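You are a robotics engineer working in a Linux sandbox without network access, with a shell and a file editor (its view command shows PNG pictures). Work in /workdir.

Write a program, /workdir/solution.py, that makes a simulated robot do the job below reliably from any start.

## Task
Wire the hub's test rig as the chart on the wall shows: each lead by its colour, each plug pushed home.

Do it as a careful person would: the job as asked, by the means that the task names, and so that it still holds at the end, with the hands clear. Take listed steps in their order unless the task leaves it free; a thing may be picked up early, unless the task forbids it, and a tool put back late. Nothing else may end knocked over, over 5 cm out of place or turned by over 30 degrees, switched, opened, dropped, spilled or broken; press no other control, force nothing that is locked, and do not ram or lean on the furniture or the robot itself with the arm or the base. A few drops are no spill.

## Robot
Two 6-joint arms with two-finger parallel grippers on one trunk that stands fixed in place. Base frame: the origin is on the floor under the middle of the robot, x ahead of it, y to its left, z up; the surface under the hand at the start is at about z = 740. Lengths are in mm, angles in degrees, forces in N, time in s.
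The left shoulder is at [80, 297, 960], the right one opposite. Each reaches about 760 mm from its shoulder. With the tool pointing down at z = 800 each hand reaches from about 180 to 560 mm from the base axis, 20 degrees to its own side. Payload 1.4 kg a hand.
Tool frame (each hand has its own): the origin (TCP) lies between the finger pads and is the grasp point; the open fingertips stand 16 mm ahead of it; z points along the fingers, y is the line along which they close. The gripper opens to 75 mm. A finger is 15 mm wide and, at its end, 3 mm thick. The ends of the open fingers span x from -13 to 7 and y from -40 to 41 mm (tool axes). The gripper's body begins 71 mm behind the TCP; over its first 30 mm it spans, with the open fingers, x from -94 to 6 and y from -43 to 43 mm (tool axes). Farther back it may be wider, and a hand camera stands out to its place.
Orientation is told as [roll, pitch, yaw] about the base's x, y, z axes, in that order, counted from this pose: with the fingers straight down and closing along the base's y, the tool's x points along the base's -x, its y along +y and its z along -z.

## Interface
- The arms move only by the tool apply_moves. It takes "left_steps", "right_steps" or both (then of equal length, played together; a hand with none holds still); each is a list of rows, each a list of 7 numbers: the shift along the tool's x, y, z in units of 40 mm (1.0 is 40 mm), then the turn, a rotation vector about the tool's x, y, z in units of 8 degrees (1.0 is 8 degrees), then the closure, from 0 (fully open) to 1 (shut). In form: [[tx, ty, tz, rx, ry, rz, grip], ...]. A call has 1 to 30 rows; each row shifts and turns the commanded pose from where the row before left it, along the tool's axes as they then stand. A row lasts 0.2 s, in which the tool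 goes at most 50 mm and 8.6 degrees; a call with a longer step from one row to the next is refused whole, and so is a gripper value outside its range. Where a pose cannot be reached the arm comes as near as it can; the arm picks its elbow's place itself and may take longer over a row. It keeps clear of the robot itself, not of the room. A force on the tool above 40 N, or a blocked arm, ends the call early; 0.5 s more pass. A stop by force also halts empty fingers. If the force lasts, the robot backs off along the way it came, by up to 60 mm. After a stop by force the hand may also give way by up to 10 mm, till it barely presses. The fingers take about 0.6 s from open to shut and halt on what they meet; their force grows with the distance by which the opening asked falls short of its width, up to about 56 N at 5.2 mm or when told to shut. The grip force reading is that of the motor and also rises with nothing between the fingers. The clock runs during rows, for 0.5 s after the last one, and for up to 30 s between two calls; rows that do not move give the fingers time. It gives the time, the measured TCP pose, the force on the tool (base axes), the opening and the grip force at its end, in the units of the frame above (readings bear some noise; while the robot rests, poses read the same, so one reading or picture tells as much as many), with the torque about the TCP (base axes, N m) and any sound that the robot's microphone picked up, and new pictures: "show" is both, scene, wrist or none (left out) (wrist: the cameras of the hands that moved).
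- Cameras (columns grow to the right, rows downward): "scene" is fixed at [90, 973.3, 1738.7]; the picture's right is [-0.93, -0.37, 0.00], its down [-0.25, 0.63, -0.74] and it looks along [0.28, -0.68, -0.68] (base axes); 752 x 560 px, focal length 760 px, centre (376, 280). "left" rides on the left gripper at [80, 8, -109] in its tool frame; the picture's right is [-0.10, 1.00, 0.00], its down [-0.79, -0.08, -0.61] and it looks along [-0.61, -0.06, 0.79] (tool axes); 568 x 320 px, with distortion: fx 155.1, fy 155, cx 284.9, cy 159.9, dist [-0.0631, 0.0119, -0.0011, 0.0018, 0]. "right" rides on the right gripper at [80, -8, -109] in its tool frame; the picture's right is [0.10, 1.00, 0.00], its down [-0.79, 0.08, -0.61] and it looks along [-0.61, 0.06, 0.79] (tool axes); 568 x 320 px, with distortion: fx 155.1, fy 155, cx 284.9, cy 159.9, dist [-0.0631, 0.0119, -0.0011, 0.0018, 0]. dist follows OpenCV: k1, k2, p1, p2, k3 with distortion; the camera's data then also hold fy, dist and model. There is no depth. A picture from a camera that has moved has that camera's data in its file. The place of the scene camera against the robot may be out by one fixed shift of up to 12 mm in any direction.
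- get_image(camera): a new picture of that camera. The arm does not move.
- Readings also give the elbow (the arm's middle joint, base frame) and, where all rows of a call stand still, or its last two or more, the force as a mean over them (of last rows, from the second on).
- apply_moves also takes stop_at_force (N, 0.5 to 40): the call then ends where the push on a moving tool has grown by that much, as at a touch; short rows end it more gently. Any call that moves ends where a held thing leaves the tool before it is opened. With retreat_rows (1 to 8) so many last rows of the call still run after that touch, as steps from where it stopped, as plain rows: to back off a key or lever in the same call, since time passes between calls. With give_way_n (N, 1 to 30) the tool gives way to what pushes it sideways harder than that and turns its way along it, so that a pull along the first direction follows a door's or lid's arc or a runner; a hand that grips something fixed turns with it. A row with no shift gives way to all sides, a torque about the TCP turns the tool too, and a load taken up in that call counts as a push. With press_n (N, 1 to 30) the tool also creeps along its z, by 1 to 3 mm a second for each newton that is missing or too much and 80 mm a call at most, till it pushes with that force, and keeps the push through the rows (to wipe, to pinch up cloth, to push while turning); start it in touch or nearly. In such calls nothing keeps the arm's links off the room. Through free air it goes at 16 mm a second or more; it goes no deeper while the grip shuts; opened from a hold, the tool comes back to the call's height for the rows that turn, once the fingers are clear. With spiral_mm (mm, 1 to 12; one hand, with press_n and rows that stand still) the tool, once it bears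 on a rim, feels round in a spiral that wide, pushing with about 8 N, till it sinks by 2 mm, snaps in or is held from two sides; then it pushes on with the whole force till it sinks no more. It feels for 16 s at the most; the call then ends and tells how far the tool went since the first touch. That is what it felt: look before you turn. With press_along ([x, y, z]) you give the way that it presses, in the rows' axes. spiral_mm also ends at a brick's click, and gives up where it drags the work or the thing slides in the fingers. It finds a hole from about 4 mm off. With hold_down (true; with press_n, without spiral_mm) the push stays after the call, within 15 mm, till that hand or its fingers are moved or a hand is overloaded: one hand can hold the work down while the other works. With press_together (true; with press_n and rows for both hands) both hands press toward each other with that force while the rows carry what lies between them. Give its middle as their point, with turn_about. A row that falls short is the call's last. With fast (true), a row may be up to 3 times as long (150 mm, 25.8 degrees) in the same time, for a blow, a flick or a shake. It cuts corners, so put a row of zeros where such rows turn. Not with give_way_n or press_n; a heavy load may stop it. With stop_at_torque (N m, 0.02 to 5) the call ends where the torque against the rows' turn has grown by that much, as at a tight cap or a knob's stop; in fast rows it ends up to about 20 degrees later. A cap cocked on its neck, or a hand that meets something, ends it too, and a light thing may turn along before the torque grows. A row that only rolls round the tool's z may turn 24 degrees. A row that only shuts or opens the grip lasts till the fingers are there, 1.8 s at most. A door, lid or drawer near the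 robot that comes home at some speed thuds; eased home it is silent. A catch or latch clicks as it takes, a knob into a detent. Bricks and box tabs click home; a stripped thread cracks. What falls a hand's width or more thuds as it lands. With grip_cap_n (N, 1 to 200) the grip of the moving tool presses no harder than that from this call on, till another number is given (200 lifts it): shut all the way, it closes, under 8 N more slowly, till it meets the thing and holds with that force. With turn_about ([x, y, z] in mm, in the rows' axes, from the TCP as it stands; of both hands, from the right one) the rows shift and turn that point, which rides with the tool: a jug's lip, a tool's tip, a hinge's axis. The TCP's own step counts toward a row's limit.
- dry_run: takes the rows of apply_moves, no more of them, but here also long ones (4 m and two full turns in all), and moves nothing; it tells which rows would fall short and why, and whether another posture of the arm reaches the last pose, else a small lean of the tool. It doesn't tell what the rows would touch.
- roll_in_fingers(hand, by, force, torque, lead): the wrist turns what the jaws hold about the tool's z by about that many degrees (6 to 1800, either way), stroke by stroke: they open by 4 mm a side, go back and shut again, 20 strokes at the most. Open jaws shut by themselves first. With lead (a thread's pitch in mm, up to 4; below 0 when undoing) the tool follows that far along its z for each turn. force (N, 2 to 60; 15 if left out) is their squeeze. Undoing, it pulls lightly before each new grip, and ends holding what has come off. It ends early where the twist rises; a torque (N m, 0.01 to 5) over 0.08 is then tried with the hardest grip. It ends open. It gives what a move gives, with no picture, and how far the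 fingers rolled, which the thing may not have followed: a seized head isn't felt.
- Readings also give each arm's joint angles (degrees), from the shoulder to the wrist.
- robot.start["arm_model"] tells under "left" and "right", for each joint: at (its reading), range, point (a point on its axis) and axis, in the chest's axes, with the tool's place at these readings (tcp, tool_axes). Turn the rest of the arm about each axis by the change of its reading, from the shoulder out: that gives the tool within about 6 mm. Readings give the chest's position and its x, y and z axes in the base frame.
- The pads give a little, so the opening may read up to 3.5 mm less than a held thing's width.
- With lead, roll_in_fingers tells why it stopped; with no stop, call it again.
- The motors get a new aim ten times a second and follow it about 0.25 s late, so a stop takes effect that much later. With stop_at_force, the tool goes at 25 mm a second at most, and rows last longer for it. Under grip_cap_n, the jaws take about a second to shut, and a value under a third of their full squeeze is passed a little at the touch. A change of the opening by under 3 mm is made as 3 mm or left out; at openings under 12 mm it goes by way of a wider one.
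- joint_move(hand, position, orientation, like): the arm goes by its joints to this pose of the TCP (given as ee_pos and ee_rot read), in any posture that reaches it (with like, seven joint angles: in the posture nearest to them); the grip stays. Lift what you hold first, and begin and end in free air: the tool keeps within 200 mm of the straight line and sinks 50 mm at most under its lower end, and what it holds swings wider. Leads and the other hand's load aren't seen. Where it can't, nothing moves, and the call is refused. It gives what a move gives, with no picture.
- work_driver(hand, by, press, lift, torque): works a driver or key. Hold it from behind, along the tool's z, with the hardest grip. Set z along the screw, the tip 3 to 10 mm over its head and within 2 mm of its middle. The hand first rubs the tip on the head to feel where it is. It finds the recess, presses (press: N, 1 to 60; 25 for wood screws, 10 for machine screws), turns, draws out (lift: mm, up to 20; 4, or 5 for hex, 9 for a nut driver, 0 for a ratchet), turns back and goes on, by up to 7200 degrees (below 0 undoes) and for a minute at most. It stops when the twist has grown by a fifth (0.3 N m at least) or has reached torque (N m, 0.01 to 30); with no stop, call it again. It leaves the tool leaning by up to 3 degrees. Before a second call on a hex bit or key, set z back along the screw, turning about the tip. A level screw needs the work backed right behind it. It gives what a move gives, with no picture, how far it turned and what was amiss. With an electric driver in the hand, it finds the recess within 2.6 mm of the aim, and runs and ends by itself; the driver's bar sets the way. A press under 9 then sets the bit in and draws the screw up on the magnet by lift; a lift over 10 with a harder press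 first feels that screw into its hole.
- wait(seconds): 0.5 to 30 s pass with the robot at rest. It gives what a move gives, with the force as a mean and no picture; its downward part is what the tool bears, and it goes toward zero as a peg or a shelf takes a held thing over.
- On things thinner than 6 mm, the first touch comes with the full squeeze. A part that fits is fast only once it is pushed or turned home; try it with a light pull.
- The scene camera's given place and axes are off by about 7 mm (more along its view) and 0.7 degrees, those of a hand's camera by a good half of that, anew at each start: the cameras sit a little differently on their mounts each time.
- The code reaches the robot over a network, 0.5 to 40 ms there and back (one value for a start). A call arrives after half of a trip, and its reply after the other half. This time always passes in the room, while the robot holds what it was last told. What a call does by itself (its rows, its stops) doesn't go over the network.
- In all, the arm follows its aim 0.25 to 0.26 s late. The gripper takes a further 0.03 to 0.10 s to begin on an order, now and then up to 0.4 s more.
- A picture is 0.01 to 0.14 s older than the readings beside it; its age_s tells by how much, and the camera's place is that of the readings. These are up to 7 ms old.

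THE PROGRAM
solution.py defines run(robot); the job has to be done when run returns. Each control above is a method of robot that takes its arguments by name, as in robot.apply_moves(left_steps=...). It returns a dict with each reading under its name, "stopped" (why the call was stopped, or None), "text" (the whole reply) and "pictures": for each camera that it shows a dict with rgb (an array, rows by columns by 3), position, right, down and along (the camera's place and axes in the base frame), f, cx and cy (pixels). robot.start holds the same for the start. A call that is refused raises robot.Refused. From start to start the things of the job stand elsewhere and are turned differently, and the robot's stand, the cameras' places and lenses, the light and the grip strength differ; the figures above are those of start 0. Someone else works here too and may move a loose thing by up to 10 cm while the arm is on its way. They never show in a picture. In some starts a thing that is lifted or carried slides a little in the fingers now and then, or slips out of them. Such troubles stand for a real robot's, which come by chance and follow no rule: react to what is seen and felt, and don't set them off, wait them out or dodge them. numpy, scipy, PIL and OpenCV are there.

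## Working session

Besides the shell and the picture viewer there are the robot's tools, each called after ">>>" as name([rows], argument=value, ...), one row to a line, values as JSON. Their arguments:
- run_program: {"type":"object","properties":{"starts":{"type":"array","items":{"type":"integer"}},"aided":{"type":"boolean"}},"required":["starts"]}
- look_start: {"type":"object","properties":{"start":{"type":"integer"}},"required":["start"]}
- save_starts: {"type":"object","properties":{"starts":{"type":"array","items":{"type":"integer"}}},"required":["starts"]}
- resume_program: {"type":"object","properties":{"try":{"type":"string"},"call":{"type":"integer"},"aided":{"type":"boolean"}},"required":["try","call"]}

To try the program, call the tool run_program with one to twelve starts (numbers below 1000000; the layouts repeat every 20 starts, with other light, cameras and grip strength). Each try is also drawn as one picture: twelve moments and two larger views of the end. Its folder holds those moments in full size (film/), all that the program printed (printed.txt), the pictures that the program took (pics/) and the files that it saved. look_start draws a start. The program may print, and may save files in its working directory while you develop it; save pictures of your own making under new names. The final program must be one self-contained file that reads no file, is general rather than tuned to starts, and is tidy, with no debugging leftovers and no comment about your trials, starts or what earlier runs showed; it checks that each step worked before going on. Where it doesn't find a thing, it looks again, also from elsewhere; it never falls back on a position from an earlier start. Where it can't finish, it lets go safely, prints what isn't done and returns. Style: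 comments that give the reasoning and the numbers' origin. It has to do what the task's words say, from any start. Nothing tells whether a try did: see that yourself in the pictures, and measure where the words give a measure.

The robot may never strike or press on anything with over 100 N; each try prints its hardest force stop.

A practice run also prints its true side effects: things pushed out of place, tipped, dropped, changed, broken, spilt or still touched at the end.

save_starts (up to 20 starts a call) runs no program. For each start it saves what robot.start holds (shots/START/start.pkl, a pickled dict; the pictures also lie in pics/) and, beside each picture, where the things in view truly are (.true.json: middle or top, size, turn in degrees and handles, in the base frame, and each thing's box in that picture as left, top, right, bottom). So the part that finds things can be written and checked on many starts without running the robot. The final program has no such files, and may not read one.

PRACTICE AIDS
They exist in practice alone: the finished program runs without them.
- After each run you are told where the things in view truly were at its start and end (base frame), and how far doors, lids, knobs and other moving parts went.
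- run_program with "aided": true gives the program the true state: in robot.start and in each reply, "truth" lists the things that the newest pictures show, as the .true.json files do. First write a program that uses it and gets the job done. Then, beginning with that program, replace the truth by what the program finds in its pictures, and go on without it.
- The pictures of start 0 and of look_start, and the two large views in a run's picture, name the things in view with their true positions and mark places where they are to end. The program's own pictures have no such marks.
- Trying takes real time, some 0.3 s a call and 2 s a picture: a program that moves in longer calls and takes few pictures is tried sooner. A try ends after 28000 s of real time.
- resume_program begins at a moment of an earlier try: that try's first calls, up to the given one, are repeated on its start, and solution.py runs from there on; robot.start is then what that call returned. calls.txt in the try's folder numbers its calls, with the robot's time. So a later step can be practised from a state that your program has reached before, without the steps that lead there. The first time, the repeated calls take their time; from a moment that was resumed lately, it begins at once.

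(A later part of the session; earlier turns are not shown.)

```bash
cd /workdir && cat src/40*.py src/45*.py
```

```text
# ----------------------------------------------------------------- the plugs
# A plug's frame has its origin in the middle of the shoulder where the metal
# tip leaves the body, x towards the tip and z up as the plug lies.


class Plug:
    """One make of plug: body and tip as (length, width, height), and the cone that takes the cord."""

    def __init__(self, body, tip, cone, round_=False):
        self.body, self.tip, self.cone, self.round = body, tip, cone, round_
        length, wide, narrow = cone
        self.parts = [prism(0, tip[0], tip[1:], tip[1:], round_),
                      prism(-body[0], 0, body[1:], body[1:], round_),
                      prism(-body[0] - length, -body[0], (narrow, narrow), (wide, wide), True)]


def prism(back, front, back_size, front_size, round_):
    """The faces of a box or cone along x, as quadrilaterals with their outward normals."""
    if round_:
        angles = np.arange(10) * np.pi / 5
        ring = 0.51 * np.c_[np.cos(angles), np.sin(angles)]
    else:
        ring = 0.5 * np.array([(1, 1), (-1, 1), (-1, -1), (1, -1)])
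    n = len(ring)
    a, b = np.c_[np.full(n, back), ring * back_size], np.c_[np.full(n, front), ring * front_size]
    faces = [(a[k], a[(k + 1) % n], b[(k + 1) % n], b[k]) for k in range(n)]
    for k in range(n // 2 - 1):
        corners = [k, k + 1, n - 2 - k, n - 1 - k]
        faces += [b[corners], a[corners[::-1]]]
    faces = np.array(faces)
    normals = np.cross(faces[:, 2] - faces[:, 0], faces[:, 3] - faces[:, 1])
    return faces, normals / np.linalg.norm(normals, axis=1, keepdims=True)


PLUGS = {
    "wide": Plug((25.5, 15.6, 7.6), (7.7, 12, 4.5), (12, 7.5, 4.2)),
    "narrow": Plug((25.5, 12.2, 6.3), (4.8, 8.3, 2.6), (12, 6.3, 4.2)),
    "round": Plug((25.7, 9.6, 9.6), (8, 4.6, 4.6), (12, 7.5, 4.2), True),
    "network": Plug((25.5, 13.7, 11.8), (10.4, 12.4, 7.2), (12, 7.5, 4.2)),
}
ON_SIDE = {kind: Plug(*[(length, height, width) for length, width, height in (plug.body, plug.tip)], plug.cone)
           for kind, plug in PLUGS.items() if not plug.round}


def edge_ramps(corners, pixels):
    """For polygons (..., corner, 2), clockwise on the screen: how much of each pixel lies within each edge."""
    along = np.roll(corners, -1, axis=-2) - corners
    inward = np.stack([along[..., 1], -along[..., 0]], -1) / (np.linalg.norm(along, axis=-1, keepdims=True) + 1e-9)
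    depth = inward.astype(np.float32) @ pixels.T - (inward * corners).sum(-1, keepdims=True).astype(np.float32)
    return np.clip(depth + 0.5, 0, 1)


class Patch:
    """The part of a picture round a plug, and how well a pose of the plug explains it.

    The plug is drawn as layers whose colours are left free (so light and
    reflections need not be known); the best colours follow by least squares.
    """

    def __init__(self, view, plug, T, margin=6):
        self.view = view
        outline = view.project(carry(T, np.concatenate([faces.reshape(-1, 3) for faces, _ in plug.parts])))
        self.low = np.maximum(np.floor(outline.min(0)).astype(int) - margin, 0)
        high = np.minimum(np.ceil(outline.max(0)).astype(int) + margin + 1, view.grey.shape[::-1])
        self.usable = bool(np.all(high - self.low > 2 * margin) and np.all(high - self.low < 200))
        if not self.usable:
            return
        self.shape = tuple((high - self.low)[::-1])
        self.pixels = np.stack(np.meshgrid(*map(np.arange, self.shape[::-1])), -1).reshape(-1, 2).astype(np.float32)
        self.image = blur(view.rgb[self.low[1]:high[1], self.low[0]:high[0]], 0.5).reshape(-1, 3)
        self.fingers = np.zeros(len(self.pixels), np.float32)
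        for piece in finger_pieces(view.gap, 4):
            hull = cv2.convexHull(view.project(carry(view.tool, piece)).astype(np.float32), clockwise=True)[:, 0]
            self.fingers = np.maximum(self.fingers, edge_ramps(hull - self.low, self.pixels).min(0))
        cover = 1 - self.layers(plug, T)[:, :, -1]
        distance = cv2.distanceTransform((cover < 0.5).astype(np.uint8), cv2.DIST_L2, 3).ravel()
        hidden = cv2.dilate(self.fingers.reshape(self.shape), np.ones((3, 3))).ravel()
        self.used = np.flatnonzero((distance <= margin) & (hidden < 0.5))
        self.usable = len(self.used) > 100
        self.weight = np.ones(len(self.used), np.float32)
        self.place = (self.pixels[self.used] - self.pixels[self.used].mean(0)) / 20 if self.usable else None

    def layers(self, plug, T):
        """Cover and shading of tip, body and cone, and what is left of the background."""
        eye = carry(inverse(T), self.view.T[:3, 3])
        free = np.ones(len(self.pixels), np.float32)
        drawn = np.zeros((3, 4, len(self.pixels)), np.float32)
        order = (0, 1, 2) if eye[0] > 0 else (2, 1, 0) if eye[0] < -plug.body[0] else (1, 0, 2)
        for k in order:
            faces, normals = plug.parts[k]
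            facing = ((eye - faces[:, 0]) * normals).sum(1) > 0
            ramps = edge_ramps(self.view.project(carry(T, faces[facing])) - self.low, self.pixels)
            cover = np.maximum(ramps[:, 0] + ramps[:, 2] - 1, 0) * np.maximum(ramps[:, 1] + ramps[:, 3] - 1, 0)
            drawn[k] = np.c_[np.ones(facing.sum()), normals[facing]].T.astype(np.float32) @ cover * free
            free = np.maximum(free - drawn[k, 0], 0)
        stack = np.vstack([drawn[0, [0, 2]], drawn[1], drawn[2, [0, 2, 3]], free])
        return blur(np.ascontiguousarray(stack.T).reshape(*self.shape, -1), 0.85)

    def basis(self, plug, T):
        layers = self.layers(plug, T)
        free = layers[:, :, -1]
        shade = [(free * blur(1 - free, sigma)).ravel()[self.used] for sigma in (2.0, 4.5)]   # its shadow
        layers = layers.reshape(len(self.pixels), -1)[self.used]
        return np.c_[layers, layers[:, -1:] * self.place, np.transpose(shade)]

    def explain(self, plug, T):
        """Fit the colours for this pose and weigh the pixels anew. Returns the weighted error."""
        basis, image = self.basis(plug, T), self.image[self.used]
        for _ in range(2):
            weighted = basis * self.weight[:, None]
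            self.solver = np.linalg.inv(weighted.T @ weighted + 0.03 * np.eye(basis.shape[1])) @ weighted.T
            self.colours = self.solver @ (image * self.weight[:, None])
            error = image - basis @ self.colours
            # Hue is far steadier than brightness, so each mix of the colours counts by its own scatter.
            felt = error * self.weight[:, None]
            self.scatter = felt.T @ felt / (self.weight ** 2).sum() + np.eye(3)
            self.whiten = np.linalg.inv(np.linalg.cholesky(4 * self.scatter)).T.astype(np.float32)
            self.weight = 1 / np.sqrt(1 + ((error @ self.whiten) ** 2).sum(1) / 3)
        self.weighted, self.model = weighted, basis @ self.colours
        return (error * self.weight[:, None] @ self.whiten).ravel()

    def change(self, plug, T):
        """How the drawing changes with another pose, beyond what other colours could do."""
        delta = (self.basis(plug, T) @ self.colours - self.model) * self.weight[:, None]
        return ((delta - self.weighted @ (self.solver @ delta)) @ self.whiten).ravel()


def fit_plug(views, plug, T, belief, rounds=8):
    """The pose near T that explains the views best, and its covariance; belief(T) adds whitened misfits."""
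    steps = np.diag([0.2, 0.2, 0.2, 0.5, 0.5, 0.5])
    for k in range(rounds):
        if k % 3 == 0:
            patches = [p for p in (Patch(view, plug, T, 8 if k == 0 else 6) for view in views) if p.usable]
        misfit = np.concatenate([p.explain(plug, T) / 2 for p in patches] + [-belief(T)])
        J = np.transpose([np.concatenate([p.change(plug, T @ nudge(d)) / 2 for p in patches]
                                         + [belief(T @ nudge(d)) - belief(T)]) / d.sum() for d in steps])
        doubt = np.linalg.inv(J.T @ J)
        step = doubt @ J.T @ misfit
        T = T @ nudge(1.3 * step)
        if np.abs(step / steps.diagonal()).max() < 0.1:
            break
    return T, doubt, patches


def near(guess, sigmas):
    return lambda T: nudge_of(inverse(guess) @ T) / np.array(sigmas, float)


def lying_at(plug, x, y, yaw):
    return pose(euler(yaw=yaw), (x, y, BENCH + plug.body[2] / 2))


def fit_lying(views, plug, place):
    """How much of the views a plug leaves unexplained that lies flat near this place, and its best place."""
    start = lying_at(plug, *place)
    T, _, patches = fit_plug(views, plug, start, near(start, (10, 10, 0.1, 0.3, 0.3, 10)), 12)
    return np.mean([np.linalg.slogdet(p.scatter)[1] for p in patches] or [99]), place_of(T)


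# ------------------------------------------------- finding plugs on the bench

MAP_X, MAP_Y = np.arange(-4.0, -300, -1), np.arange(50.0, -745, -1)   # the bench as a map, 1 mm to the pixel


def hand_mask(view):
    """Which pixels the hand hides: the fingers, and all beyond them up to the gripper's body."""
    mask = np.zeros(view.grey.shape, np.uint8)
    body = np.array([(x, y, z) for x in (-94, 8) for y in (-52, 52) for z in (-69, -90)], float)
    for piece in finger_pieces(view.gap, 4) + [body]:
        cv2.fillConvexPoly(mask, cv2.convexHull(view.project(carry(view.tool, piece)).astype(np.int32)), 1)
    return cv2.dilate(mask, np.ones((7, 7))).astype(np.float32)


def from_above(view):
    """A picture laid on the map, as the logarithm of each colour over the bench's own, and a weight for each pixel.

    Dividing by the bench takes out the light, the camera's colour cast and soft shadows.
    """
    X, Y = np.meshgrid(MAP_X, MAP_Y, indexing="ij")
    pixels = view.project(np.stack([X, Y, np.full_like(X, BENCH + 5)], -1))
    down, across = np.gradient(pixels, axis=0), np.gradient(pixels, axis=1)
    sharpness = np.abs(down[..., 0] * across[..., 1] - down[..., 1] * across[..., 0])
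    seen = view.inside(pixels, 3) & (view.sample(hand_mask(view), pixels) < 0.1) & (sharpness > 0.05)
    if seen.sum() < 2000:
        return np.zeros((*X.shape, 3), np.float32), np.zeros(X.shape, np.float32)
    image = np.log(view.sample(view.rgb, pixels) + 4)
    small, bench = image[::3, ::3], np.median(image[seen], 0)
    for shade, tint in ((0.5, 0.08), (0.2, 0.05), (0.1, 0.04)):
        off = small - bench
        plain = (seen[::3, ::3] & (np.abs(off.mean(2)) < shade) & (off.std(2) < tint)).astype(np.float32)[..., None]
        bench = (blur(small * plain, 5) + 0.01 * bench) / (blur(plain, 5)[..., None] + 0.01)
    edge = np.minimum(cv2.distanceTransform(seen.astype(np.uint8), cv2.DIST_L2, 3) / 15, 1)
    return image - cv2.resize(bench, X.shape[::-1]), (edge ** 2 * np.minimum(sharpness, 1.5) ** 3).astype(np.float32)


# The leads' colours as the map shows them (means over plug bodies).
COLOURS = {"orange": (0.21, -0.38, -1.27), "green": (-0.88, -0.08, -0.68), "red": (0.14, -1.0, -1.12),
           "purple": (-0.22, -0.70, 0.03), "blue": (-1.03, -0.44, 0.17)}


def ramp(value, none, full):
    return np.clip((value - none) / (full - none), 0, 1)


def colour_share(image, spread, colour):
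    """For each pixel of a map, how much of it (0 to 1) a lead of this colour covers.

    `spread` is how far the three colours lay apart in the pictures. A cord
    that only one of them shows there fades in the map, but stays clear in that.
    """
    image = blur(image, 0.8)
    light, blueness = image.mean(2), image[..., 2] - image[..., 0]
    if colour in COLOURS:
        tint, wanted = (np.exp(c) / np.exp(c).mean(-1, keepdims=True) - 1 for c in (image, np.array(COLOURS[colour])))
        along = tint @ wanted / np.linalg.norm(wanted)
        likeness = along / (np.linalg.norm(tint, axis=2) + 1e-6)
        return ramp(along / np.linalg.norm(wanted), 0.15, 0.75) * ramp(likeness, 0.94, 0.975)
    neutral = ramp(image.std(2), 0.13, 0.07)
    if colour == "black":
        return ramp(light, -0.45, -1.0) * neutral
    if colour == "white":   # brighter and a little warmer than the bench
        return ramp(light, -0.1, 0.15) * ramp(blueness, -0.01, -0.035) * neutral
    # Grey is as bright as the bench, and only 4 % bluer. So are the bench's edge and the rig's plate.
    neutral = cv2.erode(ramp(spread, 0.075, 0.05), np.ones((5, 5))) * (MAP_Y < 15) * (MAP_X[:, None] < -16)
    return ramp(blur(blueness, 1), 0.008, 0.032) * ramp(light, -0.9, -0.6) * neutral


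# A "place" is how a thing lies on the bench: x, y and heading.

def place_of(T):
    return np.array([T[0, 3], T[1, 3], heading(T)])


def behind(place, distance):
    angle = np.radians(place[2])
    return place - distance * np.array([np.cos(angle), np.sin(angle), 0])


def grid(*axes):
    return np.array(list(itertools.product(*axes)), float)


def on_map(places, points):
    """For each place, the map's pixels of these points (x, y) of the thing."""
    x, y, angle = np.reshape(places, (-1, 3)).T[..., None]
    sin, cos = np.sin(np.radians(angle)), np.cos(np.radians(angle))
    along, across = np.transpose(points)
    return np.stack([MAP_Y[0] - y - sin * along - cos * across, MAP_X[0] - x - cos * along + sin * across], -1)


def mean_at(image, places, points):
    return View.sample(image, on_map(places, points)).mean(1)


def outline_score(share, plug, places):
    """How plug-like (1 at best) the map is at each place."""
    length, half = plug.body[0], plug.body[1] / 2
    front, rear = np.linspace(-2, -length / 2, 4), np.linspace(-length / 2, 2 - length, 4)
    across, cone = np.linspace(-1, 1, 5), -length - np.arange(2, 18, 3)
    groups = [(grid(front, across * (half - 1.5)), True, 1.5), (grid(rear, across * (half - 1.5)), True, 1.5),
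              (grid(cone, [-1, 1]), True, 1.5), (grid([4, 7, 10, 13], across * half), False, 1.5)]   # the metal tip
    for side in (1, -1):
        groups += [(grid(np.r_[front, rear], side * (half + np.array([4, 6]))), False, 0.7),
                   (grid(cone[1:4] - 1, side * np.array([6.5, 8])), False, 0.5)]
    return 1 - sum(weight * np.abs(coloured - mean_at(share, places, points)) for points, coloured, weight in groups) / 3


def spot_plugs(share, kinds):
    """Plug-like places on a map of one colour, best first, as (score, place)."""
    thick = blur(share, 4) * (MAP_X[:, None] > MAP_X[-25])
    peaks = np.argwhere((thick > 0.5) & (thick == cv2.dilate(thick, np.ones((9, 9)))))
    coarse = grid(np.arange(-10, 11, 2.5), np.arange(-10, 11, 2.5), np.arange(-180, 180, 10))
    coarse[:, :2] += 12.5 * np.c_[np.cos(np.radians(coarse[:, 2])), np.sin(np.radians(coarse[:, 2]))]
    fine = grid(*[np.linspace(-1, 1, 7)] * 3) * [2, 2, 7]
    spots = []
    for i, j in sorted(peaks, key=lambda p: -thick[p[0], p[1]])[:30]:
        for kind in kinds:
            best = np.array([MAP_X[i], MAP_Y[j], 0])
            for offsets in (coarse, fine, fine / 2):
                scores = outline_score(share, PLUGS[kind], best + offsets)
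                best = best + offsets[scores.argmax()]
            if behind(best, 45)[0] < -12:   # or its cord would run into the rig
                spots.append((scores.max(), best))
    kept = []
    for score, place in sorted(spots, key=lambda spot: -spot[0]):
        if all(apart(behind(place, 12.5), behind(other, 12.5)) > 10 for _, other in kept):
            kept.append((score, place))
    return kept


def apart(a, b):
    return np.hypot(a[0] - b[0], a[1] - b[1])


def trace(share, place):
    """The places of a plug's cord at 38, 44, 50... mm behind its shoulder, as far as the map shows it."""
    cord, bends = [behind(place, 38)], grid([0], [0], np.arange(-24, 25, 3))
    for k in range(17):
        shown = mean_at(share, cord[-1] + bends, grid([-5, -9, -13, -17], [0]))
        if k > 3 and shown.max() < 0.2:
            break
        cord.append(behind(cord[-1] + bends[np.argmax(shown - np.abs(bends[:, 2]) / 120)], 6))
    return cord


class Bench:
    """Pictures blended into one map, each counting most where it is sharpest."""

    def __init__(self):
        self.total = np.zeros((len(MAP_X), len(MAP_Y), 4), np.float32)
        self.weight = np.zeros(self.total.shape[:2], np.float32)
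        self.shares = {}

    def add(self, views):
        for view in views:
            image, weight = from_above(view)
            self.total += np.dstack([image, blur(image, 0.8).var(2)]) * weight[..., None]
            self.weight += weight
        self.shares = {}
        return self

    def share(self, colour):
        if colour not in self.shares:
            mean = self.total / (self.weight[..., None] + 1e-9)
            self.shares[colour] = colour_share(mean[..., :3], np.sqrt(mean[..., 3]), colour).astype(np.float32)
        return self.shares[colour]

    def clutter(self, plugs):
        """How much of each pixel leads cover, but for these plugs and their cords; unseen ones count as a third."""
        others = {colour: self.share(colour).copy() for colour in CHART}
        for loose in plugs:
            for colour, share in others.items():
                half = 10 if colour == loose.colour else loose.plug.body[1] / 2 + 1
                body = on_map(loose.place, [(10, half), (10, -half), (-27, -half), (-40, -3), (-40, 3), (-27, half)])
                cv2.fillPoly(share, np.round(body).astype(np.int32), 0)
                cord = np.round(on_map(loose.cord, [(0, 0)])).astype(np.int32)
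                cv2.polylines(share, [cord], False, 0, 11 if colour == loose.colour else 3)
        return np.where(self.weight < 1e-3, np.float32(0.3), np.max(list(others.values()), 0))


def bight(colour):
    """A map of how far (mm) each point lies within the bight that this lead makes once both its plugs are in.

    The cord starts 37 mm from the front and sinks 42 mm to the bench; the wider the span, the more pointed it lies.
    """
    (left, kind), (right, _) = (SOCKETS[name] for name in CHART[colour])
    half, cord = (right - left) / 2, 358 if kind == "wide" else 314   # the cords' lengths, measured on the maps
    across = np.abs(MAP_Y + left + half) / half
    depth = 37 + 0.95 * np.sqrt((cord / 2) ** 2 - half ** 2 - 42 ** 2) * (1 - across ** np.clip(200 / half, 1.7, 4))
    inside = ((-MAP_X[:, None] < depth) & (across <= 1)).astype(np.uint8)
    return cv2.distanceTransform(inside, cv2.DIST_L2, 5) - cv2.distanceTransform(1 - inside, cv2.DIST_L2, 5)


def intrusion(bights, plug, places):
    """How far (mm) a plug at each place, or the fingers that take it, would reach into these bights."""
    beside = plug.body[1] / 2 + 12
    points = [(plug.tip[0], 0), (-13, beside), (-13, -beside), (-40, beside - 4), (-40, 4 - beside)]
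    return View.sample(bights, on_map(places, points)).max(1)
```

```bash
cd /workdir && cat src/50*.py
```

```text
# ------------------------------------------------------------ handling a plug

LEAN = 40.0     # leaning so far, the gripper's body clears the tall boxes and its camera the bench
BODY = -13.2    # where the fingertips' middle takes a plug: on its body, 7 mm clear of the box when it is home
FACE = -1.8     # where a tip that misses its socket comes to rest
CAPTURE = 1.2   # a socket's chamfer takes a tip that lands this far off
SQUASH = 0.9    # in a full grip the opening reads this much less than the width held


def grasp_of(plug, lean=LEAN, station=BODY, reverse=False):
    """The tool's pose in the frame of a lying plug: fingertips on the bench, `station` mm along the plug."""
    sin, cos = np.sin(np.radians(lean)), np.cos(np.radians(lean))
    tool = leaning([-16 * sin, 0, 16 * cos + 6.2 * sin - plug.body[2] / 2], lean)
    return pose(euler(yaw=180 * reverse), (station, 0, 0)) @ tool


def hand_points(gap):
    """Points all over the fingers, the gripper's body and its camera, in the tool frame."""
    pieces = finger_pieces(gap, 4) + finger_pieces(0, 3)
    pieces.append(np.array([(x, y, z) for z in (-71, -101) for x in (-94, 6) for y in (-43, 43)], float))
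    pieces.append(np.array([(x, y, z) for z in (-100, -140) for x in (60, 105) for y in (-25, 25)], float))
    parts = np.linspace(0, 1, 7)[:, None, None, None]
    return np.concatenate([(parts * p + (1 - parts) * p[:, None]).reshape(-1, 3) for p in pieces])


def is_clear(tool, gap, seated):
    """Whether the hand can come straight down to this pose without meeting the boxes or the seated plugs."""
    x, y, z = carry(tool, hand_points(gap)).T
    for left, right, _, top, *_ in FRONTS:
        if np.any((x > -3.5) & (-y > left - 4) & (-y < right + 4) & (z < top + 5)):
            return False
    for s, kind in (SOCKETS[name] for name in seated):
        half = np.where(x > -29, PLUGS[kind].body[1] / 2 + 2, 4.5)
        if np.any((x > -42) & (np.abs(y + s) < half) & (z < 7)):
            return False
    return True


def held_at(view, T):
    """The pose in the tool frame of a plug that lay at T: the jaws have centred and squared it."""
    seen = inverse(view.tool) @ T
    return pose(turn([0, np.degrees(np.arctan2(-seen[2, 0], seen[0, 0])), 0]), (seen[0, 3], 0.3, seen[2, 3]))


def from_hand(view):
    """The same picture with its camera's pose in the tool frame."""
    seen = copy.copy(view)
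    seen.T, seen.tool = inverse(view.tool) @ view.T, np.eye(4)
    return seen


class Hole:
    """What is known of where a socket lies as seen from the held plug: a chance for each offset (y, z)."""

    def __init__(self, spread):
        self.offsets = np.stack(np.meshgrid(*[np.arange(-4, 4.01, 0.25)] * 2), -1).reshape(-1, 2)
        self.untried = np.ones(len(self.offsets))
        self.spread = spread
        self.face = FACE
        self.expect(FACE)

    def expect(self, face):
        """A tip that meets the face early is farther from the camera than was thought, and so lower."""
        self.face = np.clip(face, -5, 0.5)
        early = max(0, FACE - 0.5 - self.face)
        off = (self.offsets - (0, 0.5 * early)) / np.add(self.spread, (0, 0.3 * early))
        self.chances = self.untried * (1 + (off ** 2).sum(1) / 4) ** -3

    def taken(self, landing):
        return 0.92 / (1 + np.exp((np.abs(self.offsets - landing).max(1) - CAPTURE) / 0.15))

    def chance(self, landing):
        return self.chances @ self.taken(landing) / self.chances.sum()

    def best(self):
        return max(self.offsets, key=self.chance)

    def missed(self, landing):
        self.untried *= 1 - self.taken(landing)


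class Hand(Arm):
    """An arm that can take a plug, push it into a socket or lay it down."""

    overshoot = 0.0   # how far beyond its stance the tool has to be sent; learnt as it goes
    pull = np.zeros(6)   # the strain of the held plug's cord on the joints
    droop = 0.07

    def take(self, goal, opening, height, leeway=2.2, flatten=False):
        """Come down on a thing of this height and shut the fingers; they open only just above it, to part cords.

        Returns a picture, or None if they stay more than `leeway` too high.
        A twisted cord may hold a plug's tail up by 4 mm. To `flatten` that,
        the plug is first held lightly and so much higher, and pressed down.
        """
        self.opening, self.pull = 2, np.zeros(6)
        self.travel(shift(z=height + 14) @ goal)
        self.look('above')
        self.move(shift(z=height + 4) @ goal, step=12)
        self.grip(opening)
        stop = shift(z=4 * flatten) @ goal
        for depth in (1.0, 3.5):
            self.move(shift(z=-depth) @ stop, step=3.5)
            high = self.look('down').tool[2, 3] - stop[2, 3]
            log('down', nudge_of(inverse(goal) @ self.tool())[3:], self.tool()[:3, 3] - goal[:3, 3], self.force())   #DBG
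            if high < 1.0:
                break
        if high > leeway:
            return None
        self.grip(0)
        if flatten:
            self.pause(4)
            self.go(grip_cap_n=3)
            q = self.angles_for(goal)
            self.send(q + self.lead(q, [0, 0, 16], (0, 0, -10)), 15)
            self.pause(2)
            self.send(q + self.lead(q, [0, 0, 16], (0, 0, -1)), 45)
            self.go()
            self.pause(2)
            self.go(grip_cap_n=200)
        return self.look('shut')

    def holds(self, plug):
        return abs(self.gap() + SQUASH - plug.body[1]) < 0.9

    def let_go(self, width):
        """Open the fingers a little and draw them out upwards."""
        self.grip(width + 8)
        here = self.tool(self.bound_for)
        self.move(here @ shift(z=-12), step=12)
        self.move(shift(z=20) @ here @ shift(z=-25))

    def lay_down(self, goal, low=False):
        """Take what is held to this pose of the tool, or as near as the hand can come down."""
        width = self.gap()
        goal = shift(z=max(0.5, BENCH - 1 - carry(goal, hand_points(width + 12))[:, 2].min())) @ goal
        self.travel(shift(z=12) @ goal, goal[2, 3] + 14 if low else 32, step=20 if low else 30)
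        self.look('lay')
        self.move(goal, step=5)
        self.go()
        self.let_go(width + 4)

    def landing(self, q, tip, x):
        """The posture in which a swing of the wrist alone brings the tip to the plane x, and where it meets it."""
        for _ in range(3):
            q = q + self.WRIST_PITCH * (x - carry(self.tool(q), tip)[0]) / self.rates(q, tip)[0, 3]
        return q, carry(self.tool(q), tip)

    def stand_off(self, target, tip):
        """Come down to 6 mm before `target`, so that a swing of the wrist will land the tool there.

        The shoulder sticks and slips by millimetres, so it makes one steady
        move, repeated if it ends too far out. The rest is left to aim().
        """
        spot = carry(target, tip)
        stance = self.tool(self.landing(self.angles_for(target), tip, spot[0] - 6)[0])
        for again in range(3):
            if again:
                self.move(stance @ shift(z=-14))
            self.move(stance @ shift(z=self.overshoot - 5), step=15)
            self.move(stance @ shift(z=self.overshoot), step=3)
            view = self.look('standoff')
            short = carry(inverse(view.tool), stance[:3, 3])[2]
            self.overshoot += 0.5 * np.clip(short, -2, 2)
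            log('short', short, self.overshoot)   #DBG
            if abs(short) < 1.3:
                break
        return view

    def aim(self, spot, tip):
        """Step the elbow and the wrist's yaw until the swing lands on the spot. Returns the miss that is left."""
        for k in range(7):
            q = self.angles()
            touch, lands = self.landing(q, tip, spot[0])
            miss, rates = spot - lands, self.rates(touch, tip)
            log('miss', miss[1:])   #DBG
            if np.abs(miss).max() < 0.35 + 0.1 * k or k == 6:
                break
            step = np.r_[0, 0, np.linalg.solve(rates[:, 2:5], miss), 0]
            if abs(step[2]) > 3:   # more would tilt the plug by as many degrees
                break
            if abs(step[2]) < 0.45:
                step = np.r_[0, 0, 0, 0, np.linalg.solve(rates[:2, 3:5], miss[:2])[1], 0]
            else:
                step[3] += (self.landing(touch, tip, spot[0] - 6)[0] - q)[3]
            command = self.commanded()
            moved = np.abs(step) > 0.08
            lead = np.sign(step) * np.maximum(0.8 * self.LAG, np.sign(step) * (command - q) + 0.06)   # it sticks under less
            if k == 0 or np.any(self.strain() * step < 0):
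                lead = np.sign(step) * 0.8 * self.LAG + self.strain()
            command[moved] = (q + 0.85 * step + lead)[moved]
            self.send(command, 5)
            self.go()
        return miss

    def pressing(self, q, tip, force):
        """The command that, in posture q, pushes the tip straight ahead with this force, friction overcome."""
        ahead = self.angles_for(shift(1) @ self.tool(q), q) - q
        friction = self.LAG * np.clip(ahead / 0.03, -1, 1) * np.clip(force / 8, -1, 1)
        return q + self.lead(q, tip, (force, 0, -self.droop * force)) + friction + self.pull

    def feel(self, tip, mouth, tag):
        """End the moves and see where the held plug's tip has got to, counted from the socket's mouth."""
        view = self.look(tag)
        log(tag, carry(inverse(mouth) @ view.tool, tip), 'rot', turn_of(view.tool @ inverse(leaning([0, 0, 0], LEAN))), 'F', self.force(), self.gap(), self.heard)   #DBG
        return carry(inverse(mouth) @ view.tool, tip)

    def plug_in(self, kind, held, socket, sure):
        """Push the held plug home. `held` is its pose in the tool frame, `sure` whether that is well known."""
        plug = PLUGS[kind]
        mouth = shift(y=-SOCKETS[socket][0])
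        self.droop = np.random.choice([0, 0.07, 0.14]); log('TRY', socket.replace(' ', '_'), kind, self.droop)   #DBG

        def target(offset=(0, 0), x=FACE):
            return mouth @ shift(x - plug.tip[0], *offset) @ inverse(held)

        tip = carry(held, [plug.tip[0], 0, 0])
        self.travel(shift(-16, 0, 20) @ target(), step=35)
        self.look('far')
        if not self.holds(plug):
            return False
        view = self.stand_off(target(), tip)
        seen = fit_plug([from_hand(view)], plug, held, near(held, [2, 0.5, 2.5, 0.5, 5, 1]))[0]
        slid = nudge_of(inverse(held) @ seen)
        log('slid', slid, carry(inverse(held) @ seen, [plug.tip[0], 0, 0])[2])   #DBG
        if abs(slid[4]) > 14 or abs(slid[2]) > 4 or not self.holds(plug):
            return False
        sure = sure and abs(slid[2] - 0.5) < 2.2 and abs(slid[4]) < 7
        held = held @ nudge(slid * ([0, 0.6, 0.2, 0, 0.2, 0.5] if sure else 1))
        tip = carry(held, [plug.tip[0], 0, 0])
        hole = Hole((0.5, 0.6 if sure else 1.0))
        for attempt in range(7):
            offset, face = hole.best(), hole.face
            spot = carry(mouth, [face + 0.2, *offset])
            if np.abs(self.aim(spot, tip)).max() > 1.0:
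                self.move(self.tool() @ shift(z=-14))
                self.stand_off(target(offset, face), tip)
                self.aim(spot, tip)
            # The touch: the wrist swings on until it would press with 2.5 N.
            start, command = self.angles(), self.commanded()
            touch = self.landing(start, tip, face)[0]
            self.pull = self.strain()
            command[3:] = (touch + self.pull)[3:]
            command[3] += self.lead(touch, tip, (2.5, 0, 0))[3] + self.LAG[3] * np.sign(touch[3] - start[3])
            log('pull', self.pull[3:])   #DBG
            self.heard = ""
            self.send(command, 5)
            first = self.feel(tip, mouth, 'touch')
            if not -6 < first[0] < 2.5:
                return False
            if hole.chance(first[1:]) > 0.35 * hole.chance(offset) or attempt and first[0] > face + 0.5:
                # A push of 12 N leaves a tip that the chamfer has taken about a millimetre deeper.
                self.send(self.pressing(self.angles(), tip, 12), 22)
                self.pause()
                self.send(command, 45)
                second = self.feel(tip, mouth, 'probe')
                if second[0] - first[0] > 0.55 or second[0] > 0.8:
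                    return self.push_home(plug, held, mouth)
                hole.missed(second[1:])
                hole.expect(second[0])
            else:
                hole.expect(first[0] + 0.1)
            q = self.angles()
            back = self.landing(q, tip, first[0] - 6)[0]
            self.send(back + self.pull + self.LAG * np.sign(back - q), 6)
            self.look('back')
        return False

    def push_home(self, plug, held, mouth, forces=(22, 27)):
        """Push until the catch snaps, which takes up to 20 N.

        The command runs some 200 mm ahead of the soft arm for that. It comes
        back within the same call, or the arm would be taken to be blocked.
        """
        tip, home = carry(held, [plug.tip[0], 0, 0]), mouth @ inverse(held)
        self.heard = ""
        for force in forces:
            q = self.angles_for(shift(0.6 * (home[0, 3] - self.tool()[0, 3])) @ self.tool(), self.angles())
            self.send(self.pressing(q, tip, force), 25)
            self.pause(2)
            self.send(self.pressing(q, tip, 1.5), 45)
            place = self.feel(tip, mouth, 'push')
            if "snap" in self.heard:
                return True
            if abs(place[2]) > 3.5 or self.tool()[0, 3] > home[0, 3] + 2:   # the plug has given way in the fingers
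                break
        return False

    def withdraw(self):
        """Draw a plug that did not go home out of its socket again."""
        q = self.angles()
        self.send(self.pressing(q, np.zeros(3), -6), 15)
        self.bound_for = q
        self.move(shift(-28) @ self.tool(), step=25)
```

```bash
cd /workdir && cat src/60*.py
```

```text
# ------------------------------------------------------- looking for the plugs

def mouth_of(socket):
    return shift(y=-SOCKETS[socket][0])


def plug_for(socket):
    return PLUGS[SOCKETS[socket][1]]


def postures(socket):
    """The models of this socket's plug: lying flat and, unless it is round, on its side."""
    kind = SOCKETS[socket][1]
    return [PLUGS[kind]] + ([ON_SIDE[kind]] if kind in ON_SIDE else [])


def watching(x, y, lean):
    """The tool's pose from which its camera sees this place on the bench sharply, and the rig's front beyond it."""
    sin, cos = np.sin(np.radians(lean)), np.cos(np.radians(lean))
    back, above = 80 * cos + 109 * sin, 109 * cos - 80 * sin     # the camera, from the tool
    ahead = (32 + above - BENCH) * np.tan(np.radians(lean + 2))  # 12 degrees inside the picture's edge
    return leaning([min(x - ahead + back, -55), y, 32], lean)


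class Loose:
    """A plug on the bench, taken to be the one for this socket. `rest` is how much of the views speaks against it."""

    def __init__(self, colour, socket, place, views, bench):
        self.colour, self.socket, self.bench = colour, socket, bench
        fits = [(*fit_lying(views, plug, place), plug) for plug in postures(socket)]
        self.rest, self.place, self.plug = min(fits, key=lambda fit: fit[0] + 0.2 * (fit[2] is not plug_for(socket)))
        self.cord = trace(bench.share(colour), self.place)


class Scout:
    """The two hands, which take turns, and what their cameras find."""

    def __init__(self, robot):
        self.robot, self.finder = robot, RigFinder()
        self.left, self.right = (Hand(robot, side, self.finder, np.eye(4)) for side in ("left", "right"))
        self.active = self.right
        self.seated = set()
        self.expected = {}   # for each lead: the places where its loose plugs should be
        self.phantoms = []   # where a plug seemed to lie, but none was felt

    def empty_sockets(self, colour):
        return [name for name in CHART[colour] if name not in self.seated]

    def park(self, hand):
        side = 1 if hand is self.left else -1
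        for height in (70, 32, 110):
            here = hand.tool(hand.bound_for)
            if here[2, 3] < 100:   # the elbow can't fold enough to rise straight from the bench's front edge
                hand.travel(leaning([-110, here[1, 3], height], 20))
            hand.move(inverse(hand.rig_pose()) @ leaning([300, side * 480, 1000], 10, side * 30))
            if hand.go():
                break

    def use(self, hand):
        if hand is not self.active:
            self.park(self.active)
            self.active = hand
        return hand

    def hands_for(self, y):
        """Both hands, that on whose side y lies first; near the middle the hand at work goes on."""
        y += self.active.rig_pose()[1, 3] + (25 if self.active is self.left else -25)
        return (self.left, self.right) if y > 0 else (self.right, self.left)

    def hand_for(self, socket, place):
        """The hand that reaches both socket and plug, or else the plug."""
        home = shift(3) @ mouth_of(socket) @ grasp_of(plug_for(socket))
        for hand in self.hands_for(home[1, 3]):
            if hand.reaches(home, leaning([max(place[0], -160), place[1], BENCH + 15], 25)):
                return hand
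        return self.hands_for(place[1])[0]

    def find_rig(self):
        picture = self.robot.start["pictures"]["scene"]
        for _ in range(3):
            scene = View(picture)
            rig = self.finder.discover(scene, scene.told)
            if rig is not None:
                self.left.rig = self.right.rig = shift(rig[0, 3], rig[1, 3], BENCH_HEIGHT - BENCH)
                return True
            self.park(self.left)   # the arms may hide it
            self.park(self.right)
            picture = self.robot.get_image(camera="scene")["pictures"]["scene"]
        return False

    @staticmethod
    def look_from(hand, goals, tag):
        """A picture from the first of these poses that the hand reaches, drawn to its own side if need be."""
        for pull in range(0, 300, 25):
            for goal in goals:
                goal = shift(y=pull if hand.side == "left" else -pull) @ goal
                if hand.reaches(goal):
                    hand.travel(goal)
                    return [hand.look(tag)]
        return []

    def survey(self):
        """Let each hand learn its own errors, and map the bench on the way."""
        bench = Bench()
        for hand, row in ((self.left, (280, 120, -20)), (self.right, (370, 520, 670))):
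            self.use(hand)
            high = self.look_from(hand, [leaning([-140, -row[1], 120], 25)], 'survey')
            high += self.look_from(hand, [leaning([-110, -row[1] + 40, 80], 35, -15)], 'survey')
            near = sum((self.look_from(hand, [leaning([-70, -s, 45], 22)], 'scan') for s in row), [])
            hand.grip(20)
            far = sum((self.look_from(hand, [leaning([-190, -s, 35], -8), leaning([-160, -s, 40], 10)], 'scan')
                       for s in row[::-1]), [])
            hand.find_fingers([high + near, far])
            log('fingers', hand.state, [v.fixed for v in high + near + far])   #DBG
            for view in near + far:
                view.tool = view.T @ inverse(hand.mount())
            bench.add(near + far)
        for colour, sockets in CHART.items():
            self.expected[colour] = [np.array([-100.0, mouth_of(name)[1, 3], 0]) for name in sockets]
            self.expected[colour] = self.spots(bench, colour) or self.expected[colour]

    def spots(self, bench, colour):
        """The most plug-like places of this colour, one for each empty socket at most."""
        sockets, rated = self.empty_sockets(colour), []
        # A plug on its side looks round.
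        for score, place in spot_plugs(bench.share(colour), {SOCKETS[name][1] for name in sockets} | {"round"}):
            score -= 0.15 * sum(apart(place, phantom) < 8 for phantom in self.phantoms)
            score -= max(0, min(apart(place, there) for there in self.expected[colour]) - 150) / 800
            rated.append((score, place))
        rated.sort(key=lambda spot: -spot[0])
        log('spots', colour, [(s[0], s[1].round()) for s in rated[:4]])   #DBG
        return [place for score, place in rated if score > (0.45 if colour == "grey" else 0.58)][:len(sockets)]

    def hover(self, hand, x, y, sides=(40, -40), tag='hover'):
        self.use(hand).opening = 10
        sides = sorted(sides, key=lambda side: abs(y + side - hand.tool()[1, 3]))
        return sum((self.look_from(hand, [watching(x, y + side, lean) for lean in (25, 10, -5)], tag)
                    for side in sides), [])

    def search(self, bench, colour, x, y):
        """Look farther and farther round the point where a plug was expected."""
        row = sorted(range(20, -700, -135), key=lambda there: abs(there - y))
        for points in ([(x - 70, y)], [(-40, y + 110), (-40, y - 110), (-160, y - 110), (-160, y + 110)],
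                       [(x, y) for y in sorted(row[2:]) for x in (-60, -200)]):
            for x, y in points:
                bench.add(self.hover(self.hands_for(y)[0], x, np.clip(y, -700, 30), (0,), 'search'))
            spots = self.spots(bench, colour)
            if len(spots) == len(self.empty_sockets(colour)) or spots and len(points) > 1:
                break
        return spots

    def identify(self, colour, spots, views, bench):
        """Tell which socket each plug is for: by its kind if that shows, else so that the cord is not crossed."""
        spots, sockets = sorted(spots, key=lambda place: -place[1]), self.empty_sockets(colour)
        if len(spots) < len(sockets):
            sockets.sort(key=lambda name: abs(mouth_of(name)[1, 3] - spots[0][1]))
        orders = [sockets] if plug_for(sockets[0]) is plug_for(sockets[-1]) else [sockets, sockets[::-1]]
        ways = [[Loose(colour, *pair, views, bench) for pair in zip(order, spots)] for order in orders]
        return min(ways, key=lambda way: sum(loose.rest for loose in way) + 0.3 * (way is not ways[0]))

    def sight(self, colour, urgency):
        """Find the lead's loose plugs, the most urgent one first, and look at that one closely."""
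        places = self.expected[colour]
        aim = np.mean([behind(place, 12.5) for place in places if apart(place, places[0]) < 110], 0)
        socket = min(self.empty_sockets(colour), key=lambda name: abs(mouth_of(name)[1, 3] - aim[1]))
        for attempt in range(3):
            views = self.hover(self.hand_for(socket, aim), *aim[:2])
            bench = Bench().add(views)
            spots = self.spots(bench, colour)
            if len(spots) < (1 if attempt else len(self.empty_sockets(colour))):
                spots = self.search(bench, colour, *aim[:2])
            if not spots:
                log('NOT FOUND', colour, truth(colour))   #DBG
                return []
            plugs = sorted(self.identify(colour, spots, views, bench), key=urgency, reverse=True)
            self.expected[colour] = [loose.place for loose in plugs]
            socket, off = plugs[0].socket, behind(plugs[0].place, 12.5) - aim
            if -20 < off[0] < 50 and abs(off[1]) < 55:
                break
            aim = aim + off
        log('SIGHT', socket, [(p.place, p.rest, len(p.cord)) for p in plugs], 'truth', truth(colour))   #DBG
        return plugs

    def inspect(self):
        """Look along the sockets. Returns the poses of the plugs that may have come loose; those gone are struck off."""
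        views, doubtful = [], {}
        row = (-40, 60, 160, 270, 380, 490, 590, 690)
        for s in row if self.active is self.left else row[::-1]:
            hand = self.use(self.hands_for(-s)[0])
            hand.opening = 0
            views += self.look_from(hand, [leaning([-62, -s, 34], 22)], 'inspect')
        for colour, sockets in CHART.items():
            for socket in self.seated.intersection(sockets):
                mouth = mouth_of(socket)
                close = [view for view in views if view.fixed and abs(view.T[1, 3] - mouth[1, 3]) < 170]
                empty = [x for x in (self.finder.mouth_likeness(view, socket) for view in close) if x is not None]
                T = fit_plug(close, plug_for(socket), mouth, near(mouth, [4, 1, 1, 2, 4, 4]))[0]
                log('INSPECT', socket, np.array(empty), nudge_of(inverse(mouth) @ T), truth(colour))   #DBG
                if empty and np.mean(sorted(empty)[-2:]) > 0.72:   # a mouth with a plug in it stays under 0.62
                    self.seated.remove(socket)
                    self.expected[colour].append(np.array([-60, mouth[1, 3], 0]))
                elif T[0, 3] < -4.5 or abs(heading(T)) > 7:
                    doubtful[socket] = T
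        return doubtful


# -------------------------------------------------------------------- the job

class Grasp:
    """A way to take a loose plug: by its body, or by its cord at a station behind that."""

    def __init__(self, loose, place, station, lean, reverse):
        self.loose, self.station, self.lean, self.reverse = loose, station, lean, reverse
        self.point = place                        # where the fingers come down
        self.place = behind(place, station)       # where the plug would lie if its cord were straight
        self.width, self.height = loose.plug.body[1:] if station == BODY else (4, loose.plug.body[2] / 2 + 3)
        self.direct = (station, lean, reverse) == (BODY, LEAN, False)   # only this one fits before a socket

    def tool(self, place, lean=None, roll=0):
        """The tool's pose with the plug at this place; another lean or a roll tilts the plug with the hand."""
        plug, lean = self.loose.plug, self.lean if lean is None else lean
        lift = shift(z=22 * np.sin(np.radians(abs(lean - self.lean))))
        return lift @ lying_at(plug, *place) @ nudge([0, 0, 0, roll, 0, 0]) @ grasp_of(plug, lean, self.station, self.reverse)


class Job(Scout):
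    def __init__(self, robot):
        super().__init__(robot)
        self.bights = {colour: bight(colour) for colour in CHART}
        self.tried = []             # points where the fingers have come down without getting a plug's body
        self.on_top = []            # places where a plug was laid from above, so no cord lies over it
        self.failures = Counter()   # by socket: plugs that did not go home
        self.rolls = (55, -55)

    # --- planning

    def taken_room(self, colour, planned=False):
        """The bights of the other leads that are plugged in, and if `planned` of all that come before this one."""
        before = list(CHART)[:list(CHART).index(colour)] if planned else []
        maps = [bights for other, bights in self.bights.items()
                if other in before or other != colour and self.seated.intersection(CHART[other])]
        return np.max(maps + [np.full_like(self.bights[colour], -99)], 0)

    def best_grasp(self, hand, loose, direct):
        """The grasp that promises most. A plug under seated cords is better drawn out by its own than lifted."""
        clutter, room = loose.bench.clutter([loose]), self.taken_room(loose.colour)
        free = any(apart(loose.place, place) < 30 for place in self.on_top)
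        holds = [(behind(loose.place, -BODY), BODY)] + [(place, -38 - 6 * k) for k, place in enumerate(loose.cord)][1::2]
        options = []
        for (point, station), lean, reverse in itertools.product(holds, (LEAN, 25, 10, -5), (False, True)):
            grasp = Grasp(loose, point, station, lean, reverse)
            if abs((point[2] + 180 * reverse + 180) % 360 - 180) > 100:
                continue
            beside = grasp.width / 2 + np.arange(2.0, 8)
            cost = 0 if grasp.direct and direct else 0.9 + abs(lean - 20) / 200
            cost += 4 * mean_at(clutter, point, grid(range(-10, 8), np.r_[beside, -beside]))[0]
            cost += 1.5 * mean_at(clutter, point, grid(range(-45, -10, 2), range(-16, 17, 2)))[0]
            cost += 1.2 * sum(apart(point, there) < 8 for there in self.tried)
            if station != BODY:
                cost += 0.5 - station / 200 - 0.5 * mean_at(loose.bench.share(loose.colour), point, grid([-4, 0, 4], [0]))[0]
            if not free:
                cost += 1.2 * ramp(mean_at(room, point, [(-10, 0)])[0], -6, 6)
            options.append((cost, grasp))
        for cost, grasp in sorted(options, key=lambda option: option[0]):
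            goal = grasp.tool(grasp.place)
            if hand.reaches(goal, shift(z=25) @ goal) and is_clear(goal, grasp.width + 12, self.seated):
                log('GRASP', hand.side, (grasp.station, grasp.lean, grasp.reverse), cost, min(o[0] for o in options))   #DBG
                return grasp
        return None

    def staging_costs(self, hand, loose, mate):
        """Places for a plug that is to go in next, with their costs: free, turned to the rig and towards its socket."""
        here, mouth = loose.place, mouth_of(loose.socket)
        stride = 70 if hand.reaches(mouth @ grasp_of(loose.plug)) else 130   # else the other hand has to get it
        wanted = here[1] + np.clip(mouth[1, 3] - here[1], -stride, stride)
        places = grid(range(-65, -190, -15), wanted + np.arange(-72, 73, 12),
                      {np.clip(here[2], -most, most) for most in (20, 55, 85, 180)})
        costs = np.abs(places - [-85, wanted, 0]) @ [1 / 200, 1 / 150, 1 / 60]
        costs += 0.6 * ramp(intrusion(self.taken_room(loose.colour), loose.plug, places), -5, 15)
        return places, costs + self.crowding(loose.bench.clutter([loose]), loose, mate, places)

    def waiting_costs(self, loose, mate, both):
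        """Places for a plug that has to wait out of the way; with `both`, there must be room for its mate beside it."""
        places = grid(range(-50, -215, -7), loose.place[1] + np.arange(-112, 113, 7), [np.clip(loose.place[2], -35, 35)])
        room, plugs = self.taken_room(loose.colour, True), [loose, mate] if both else [loose]
        clutter = loose.bench.clutter(plugs)
        costs = np.abs(places - loose.place) @ [1 / 400, 1 / 200, 0]
        for plug in plugs:
            its = places + [0, 33 * np.sign(plug.place[1] - loose.place[1]), 0]
            costs += np.maximum(intrusion(room, plug.plug, its) + 4, 0) / 8
            costs += self.crowding(clutter, plug, None if both else mate, its)
        return places, costs

    @staticmethod
    def crowding(clutter, loose, mate, places):
        """The cost of lying on other leads, beyond the plug's mate (which would twist the cord) or off the bench."""
        costs = 4 * mean_at(clutter, places, grid(range(-36, 9, 2), range(-18, 19, 2)))
        costs += 1.5 * mean_at(clutter, places, grid(range(-100, -36, 3), range(-8, 9, 2)))
        if mate:
            costs += 1.5 * ramp((places[:, 1] - mate.place[1]) * np.sign(loose.place[1] - mate.place[1]), 26, 10)
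        return costs + 99 * (np.abs(places[:, 1] + 353) > 378)   # the bench reaches from y = 46 to -752

    def best_place(self, hand, grasp, places, costs, roll):
        """The cheapest place that the hand reaches, and the tool's pose there. It had best allow a direct grasp."""
        best, least = None, 50
        for k in np.argsort(costs):
            if costs[k] > least:
                break
            direct = lying_at(grasp.loose.plug, *places[k]) @ grasp_of(plug_for(grasp.loose.socket))
            cost = costs[k] + 0.7 * (not any(each.reaches(direct) for each in (self.left, self.right)))
            for lean in range(int(grasp.lean), -6, -15) if cost < least else []:
                goal = grasp.tool(places[k], lean, roll)
                if hand.reaches(goal, shift(z=22) @ goal) and is_clear(goal, 28, self.seated):
                    best, least = (places[k], goal), cost
                    break
        return best

    # --- doing

    def pick_up(self, loose, direct):
        """Take hold of a plug and get it out from under the seated ones. Returns the hand and its grasp, or None."""
        first = self.hand_for(loose.socket, loose.place)
        for hand in (first, self.left if first is self.right else self.right):
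            grasp = self.best_grasp(hand, loose, direct)
            if grasp:
                break
        else:
            log('NO GRASP')   #DBG
            self.phantoms.append(loose.place)
            return None
        goal, by_body = grasp.tool(grasp.place), grasp.station == BODY
        view = self.use(hand).take(goal, grasp.width + 12, grasp.height, 5 if by_body else 2.2,
                                   direct and grasp.direct and self.failures[loose.socket] % 2 == 1)
        # The width between the fingers tells the plug's kind better than the pictures do. A cord reads under 3 mm.
        felt = [(socket, plug) for socket in [loose.socket] + self.empty_sockets(loose.colour)
                for plug in postures(socket) if by_body and view and hand.holds(plug)]
        log('shut', view is not None, hand.gap(), view and view.tool[2, 3] - goal[2, 3])   #DBG
        if not felt:
            self.tried.append(grasp.point)
            if by_body and view and hand.gap() < 3:
                self.phantoms.append(loose.place)
            if by_body or not view or hand.gap() > 4:
                hand.let_go(max(grasp.width, hand.gap()))
                return None
        else:
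            loose.socket, loose.plug = felt[0]
            grasp.held = held_at(view, lying_at(loose.plug, *loose.place))
            grasp.direct &= view.tool[2, 3] - goal[2, 3] < 2.2 and loose.plug is plug_for(loose.socket)
        front = max(behind(grasp.place, -10)[0], grasp.point[0])
        hand.move(shift(min(0, -46 - front), 0, 6) @ goal, step=20)
        return hand, grasp

    def set_aside(self, hand, grasp, places, costs, lifted=False):
        """Lay the held plug down in the best of these places; one that lay on its side is rolled over."""
        loose, rolls = grasp.loose, (0,)
        if grasp.station == BODY and loose.plug is not plug_for(loose.socket):
            self.rolls = self.rolls[::-1]   # which way the cord's twist lets it lie flat is not known
            rolls = self.rolls + rolls
        found = next(filter(None, (self.best_place(hand, grasp, places, costs, roll) for roll in rolls)), None)
        place, goal = found or (grasp.place, grasp.tool(grasp.place))
        # Sliding keeps the lead flat and draws it out from under others, but the fingers must not meet any.
        way = np.linspace(grasp.point, behind(place, -grasp.station), 12)
        low = not lifted and View.sample(self.taken_room(loose.colour), on_map(way, grid([0], [-9, 9]))).max() < 0
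        log('ASIDE', place, low, found is not None)   #DBG
        hand.lay_down(goal, low)
        self.on_top += [] if low or grasp.station != BODY else [place]
        self.expected[loose.colour][0] = place

    def deliver(self, hand, grasp, mate):
        """Carry the held plug to its socket and push it home."""
        loose, (x, y, turned) = grasp.loose, grasp.place
        mouth = mouth_of(loose.socket)
        if mate:
            # Going sideways first opens the lead's U and leaves the mate well before the rig. Rising on the
            # way keeps the U from standing up, but only behind x = -110 are the seated cords low enough for it.
            x, way = min(x, -56), mouth[1, 3] - y
            crowded = x > -110 and any(abs(SOCKETS[name][0] + y) < 110 for name in self.seated)
            first = pose(euler(yaw=turned / 2), (x, y if crowded else y + np.clip(way, -55, 55), 20))
            hand.move(first @ inverse(grasp.held), shift(x, mouth[1, 3], 22) @ inverse(grasp.held), step=30)
        if hand.plug_in(SOCKETS[loose.socket][1], grasp.held, loose.socket, True):
            hand.let_go(loose.plug.body[1])
            self.seated.add(loose.socket)
            others = self.expected[loose.colour][1:] or [loose.place][:len(self.empty_sockets(loose.colour))]
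            self.expected[loose.colour] = [place + [0, 0.1 * (mouth[1, 3] - y), 0] for place in others]
            log('DONE', loose.socket, len(self.seated), hand.reading['time'])   #DBG
            return
        log('FAILED', loose.socket, hand.gap())   #DBG
        self.failures[loose.socket] += 1
        hand.withdraw()
        if hand.gap() < 2:   # it has slipped out somewhere on the way
            self.expected[loose.colour][0] = np.array([-80, (y + mouth[1, 3]) / 2, 0])
        else:
            loose.place = np.array([-80, mouth[1, 3], 0])
            self.set_aside(hand, grasp, *self.staging_costs(hand, loose, None), lifted=True)

    def make_room(self, colour):
        """Move the plugs of the later leads out of where this lead's cord is going to hang."""
        bights = self.bights[colour]
        centre = np.mean([mouth_of(name)[1, 3] for name in CHART[colour]])

        def in_the_way(loose):
            return intrusion(bights, loose.plug, loose.place)[0] > 3

        for other in list(CHART)[:list(CHART).index(colour):-1]:
            for _ in range(5):
                if not self.expected[other] or intrusion(bights, PLUGS["round"], self.expected[other]).max() < -4:
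                    break
                # The outer plug goes first, to leave room for the inner one.
                loose, mate = (self.sight(other, lambda p: (in_the_way(p), abs(p.place[1] - centre))) + [None] * 2)[:2]
                if not (loose and in_the_way(loose)):
                    break
                places, costs = self.waiting_costs(loose, mate, mate and in_the_way(mate))
                log('ROOM', colour, intrusion(bights, loose.plug, loose.place)[0], places[costs.argmin()], costs.min())   #DBG
                taken = self.pick_up(loose, False)
                if taken:
                    self.set_aside(*taken, places, costs)

    def step(self, colour):
        """Put the lead's next plug into its socket, or at least where it can be taken better. Returns whether it was seen.

        A cord keeps its U shape, so a plug drags its mate along. The one that
        has farthest to go outwards goes first: that opens the U, where moving
        inwards would wind it into a loop.
        """
        def outwards(loose):
            return (mouth_of(loose.socket)[1, 3] - loose.place[1]) * (1 if loose.socket == CHART[colour][0] else -1)

        loose, mate = (self.sight(colour, outwards) + [None] * 2)[:2]
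        taken = loose and self.pick_up(loose, True)
        if taken:
            hand, grasp = taken
            if grasp.direct and hand.reaches(shift(3) @ mouth_of(loose.socket) @ grasp_of(loose.plug)):
                self.deliver(hand, grasp, mate)
            else:
                self.set_aside(hand, grasp, *self.staging_costs(hand, loose, mate))
        return loose is not None

    def press_again(self, socket, T):
        """Take a plug where it sits in its socket and push it. Returns whether it was found home already."""
        plug, mouth = plug_for(socket), mouth_of(socket)
        T = shift(np.clip(T[0, 3], -6, 0)) @ mouth
        hand = self.use(self.hand_for(socket, place_of(T)))
        view = hand.take(shift(z=1) @ T @ grasp_of(plug), plug.body[1] + 9, plug.body[2])
        home = view is not None and hand.holds(plug) and not hand.push_home(plug, held_at(view, T), mouth, [22])
        log('AGAIN', socket, home, hand.gap())   #DBG
        hand.let_go(plug.body[1])
        return home

    def work(self):
        if not self.find_rig():
            return
        self.survey()
        for attempt in range(5):
            for colour in ORDER:
                if attempt == 0:
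                    self.make_room(colour)
                for _ in range(10):
                    if self.active.reading['time'] > CAP: log('CAP'); return self.inspect() if CAP > 500 else None   #DBG
                    if not self.empty_sockets(colour) or not self.step(colour):
                        break
            home = [self.press_again(socket, T) for socket, T in self.inspect().items()]
            if len(self.seated) == len(SOCKETS) and all(home):
                break

    def finish(self):
        self.active.grip(max(self.active.opening, self.active.gap() + 10))
        self.park(self.active)
        for colour in CHART:
            for socket in self.empty_sockets(colour):
                print("Not done: the %s lead is not in %s." % (colour, socket))


CAP = 820   #DBG
ORDER = list(CHART)   #DBG


def run(robot):
    robot = record(robot)   #DBG
    job = Job(robot)
    try:
        job.work()
    except Exception:   #DBG
        import traceback; log(traceback.format_exc()); print(traceback.format_exc()[-300:])   #DBG
    finally:
        job.seated |= set(SOCKETS) if len(job.seated) < 12 else set()   #DBG
        job.finish()
```

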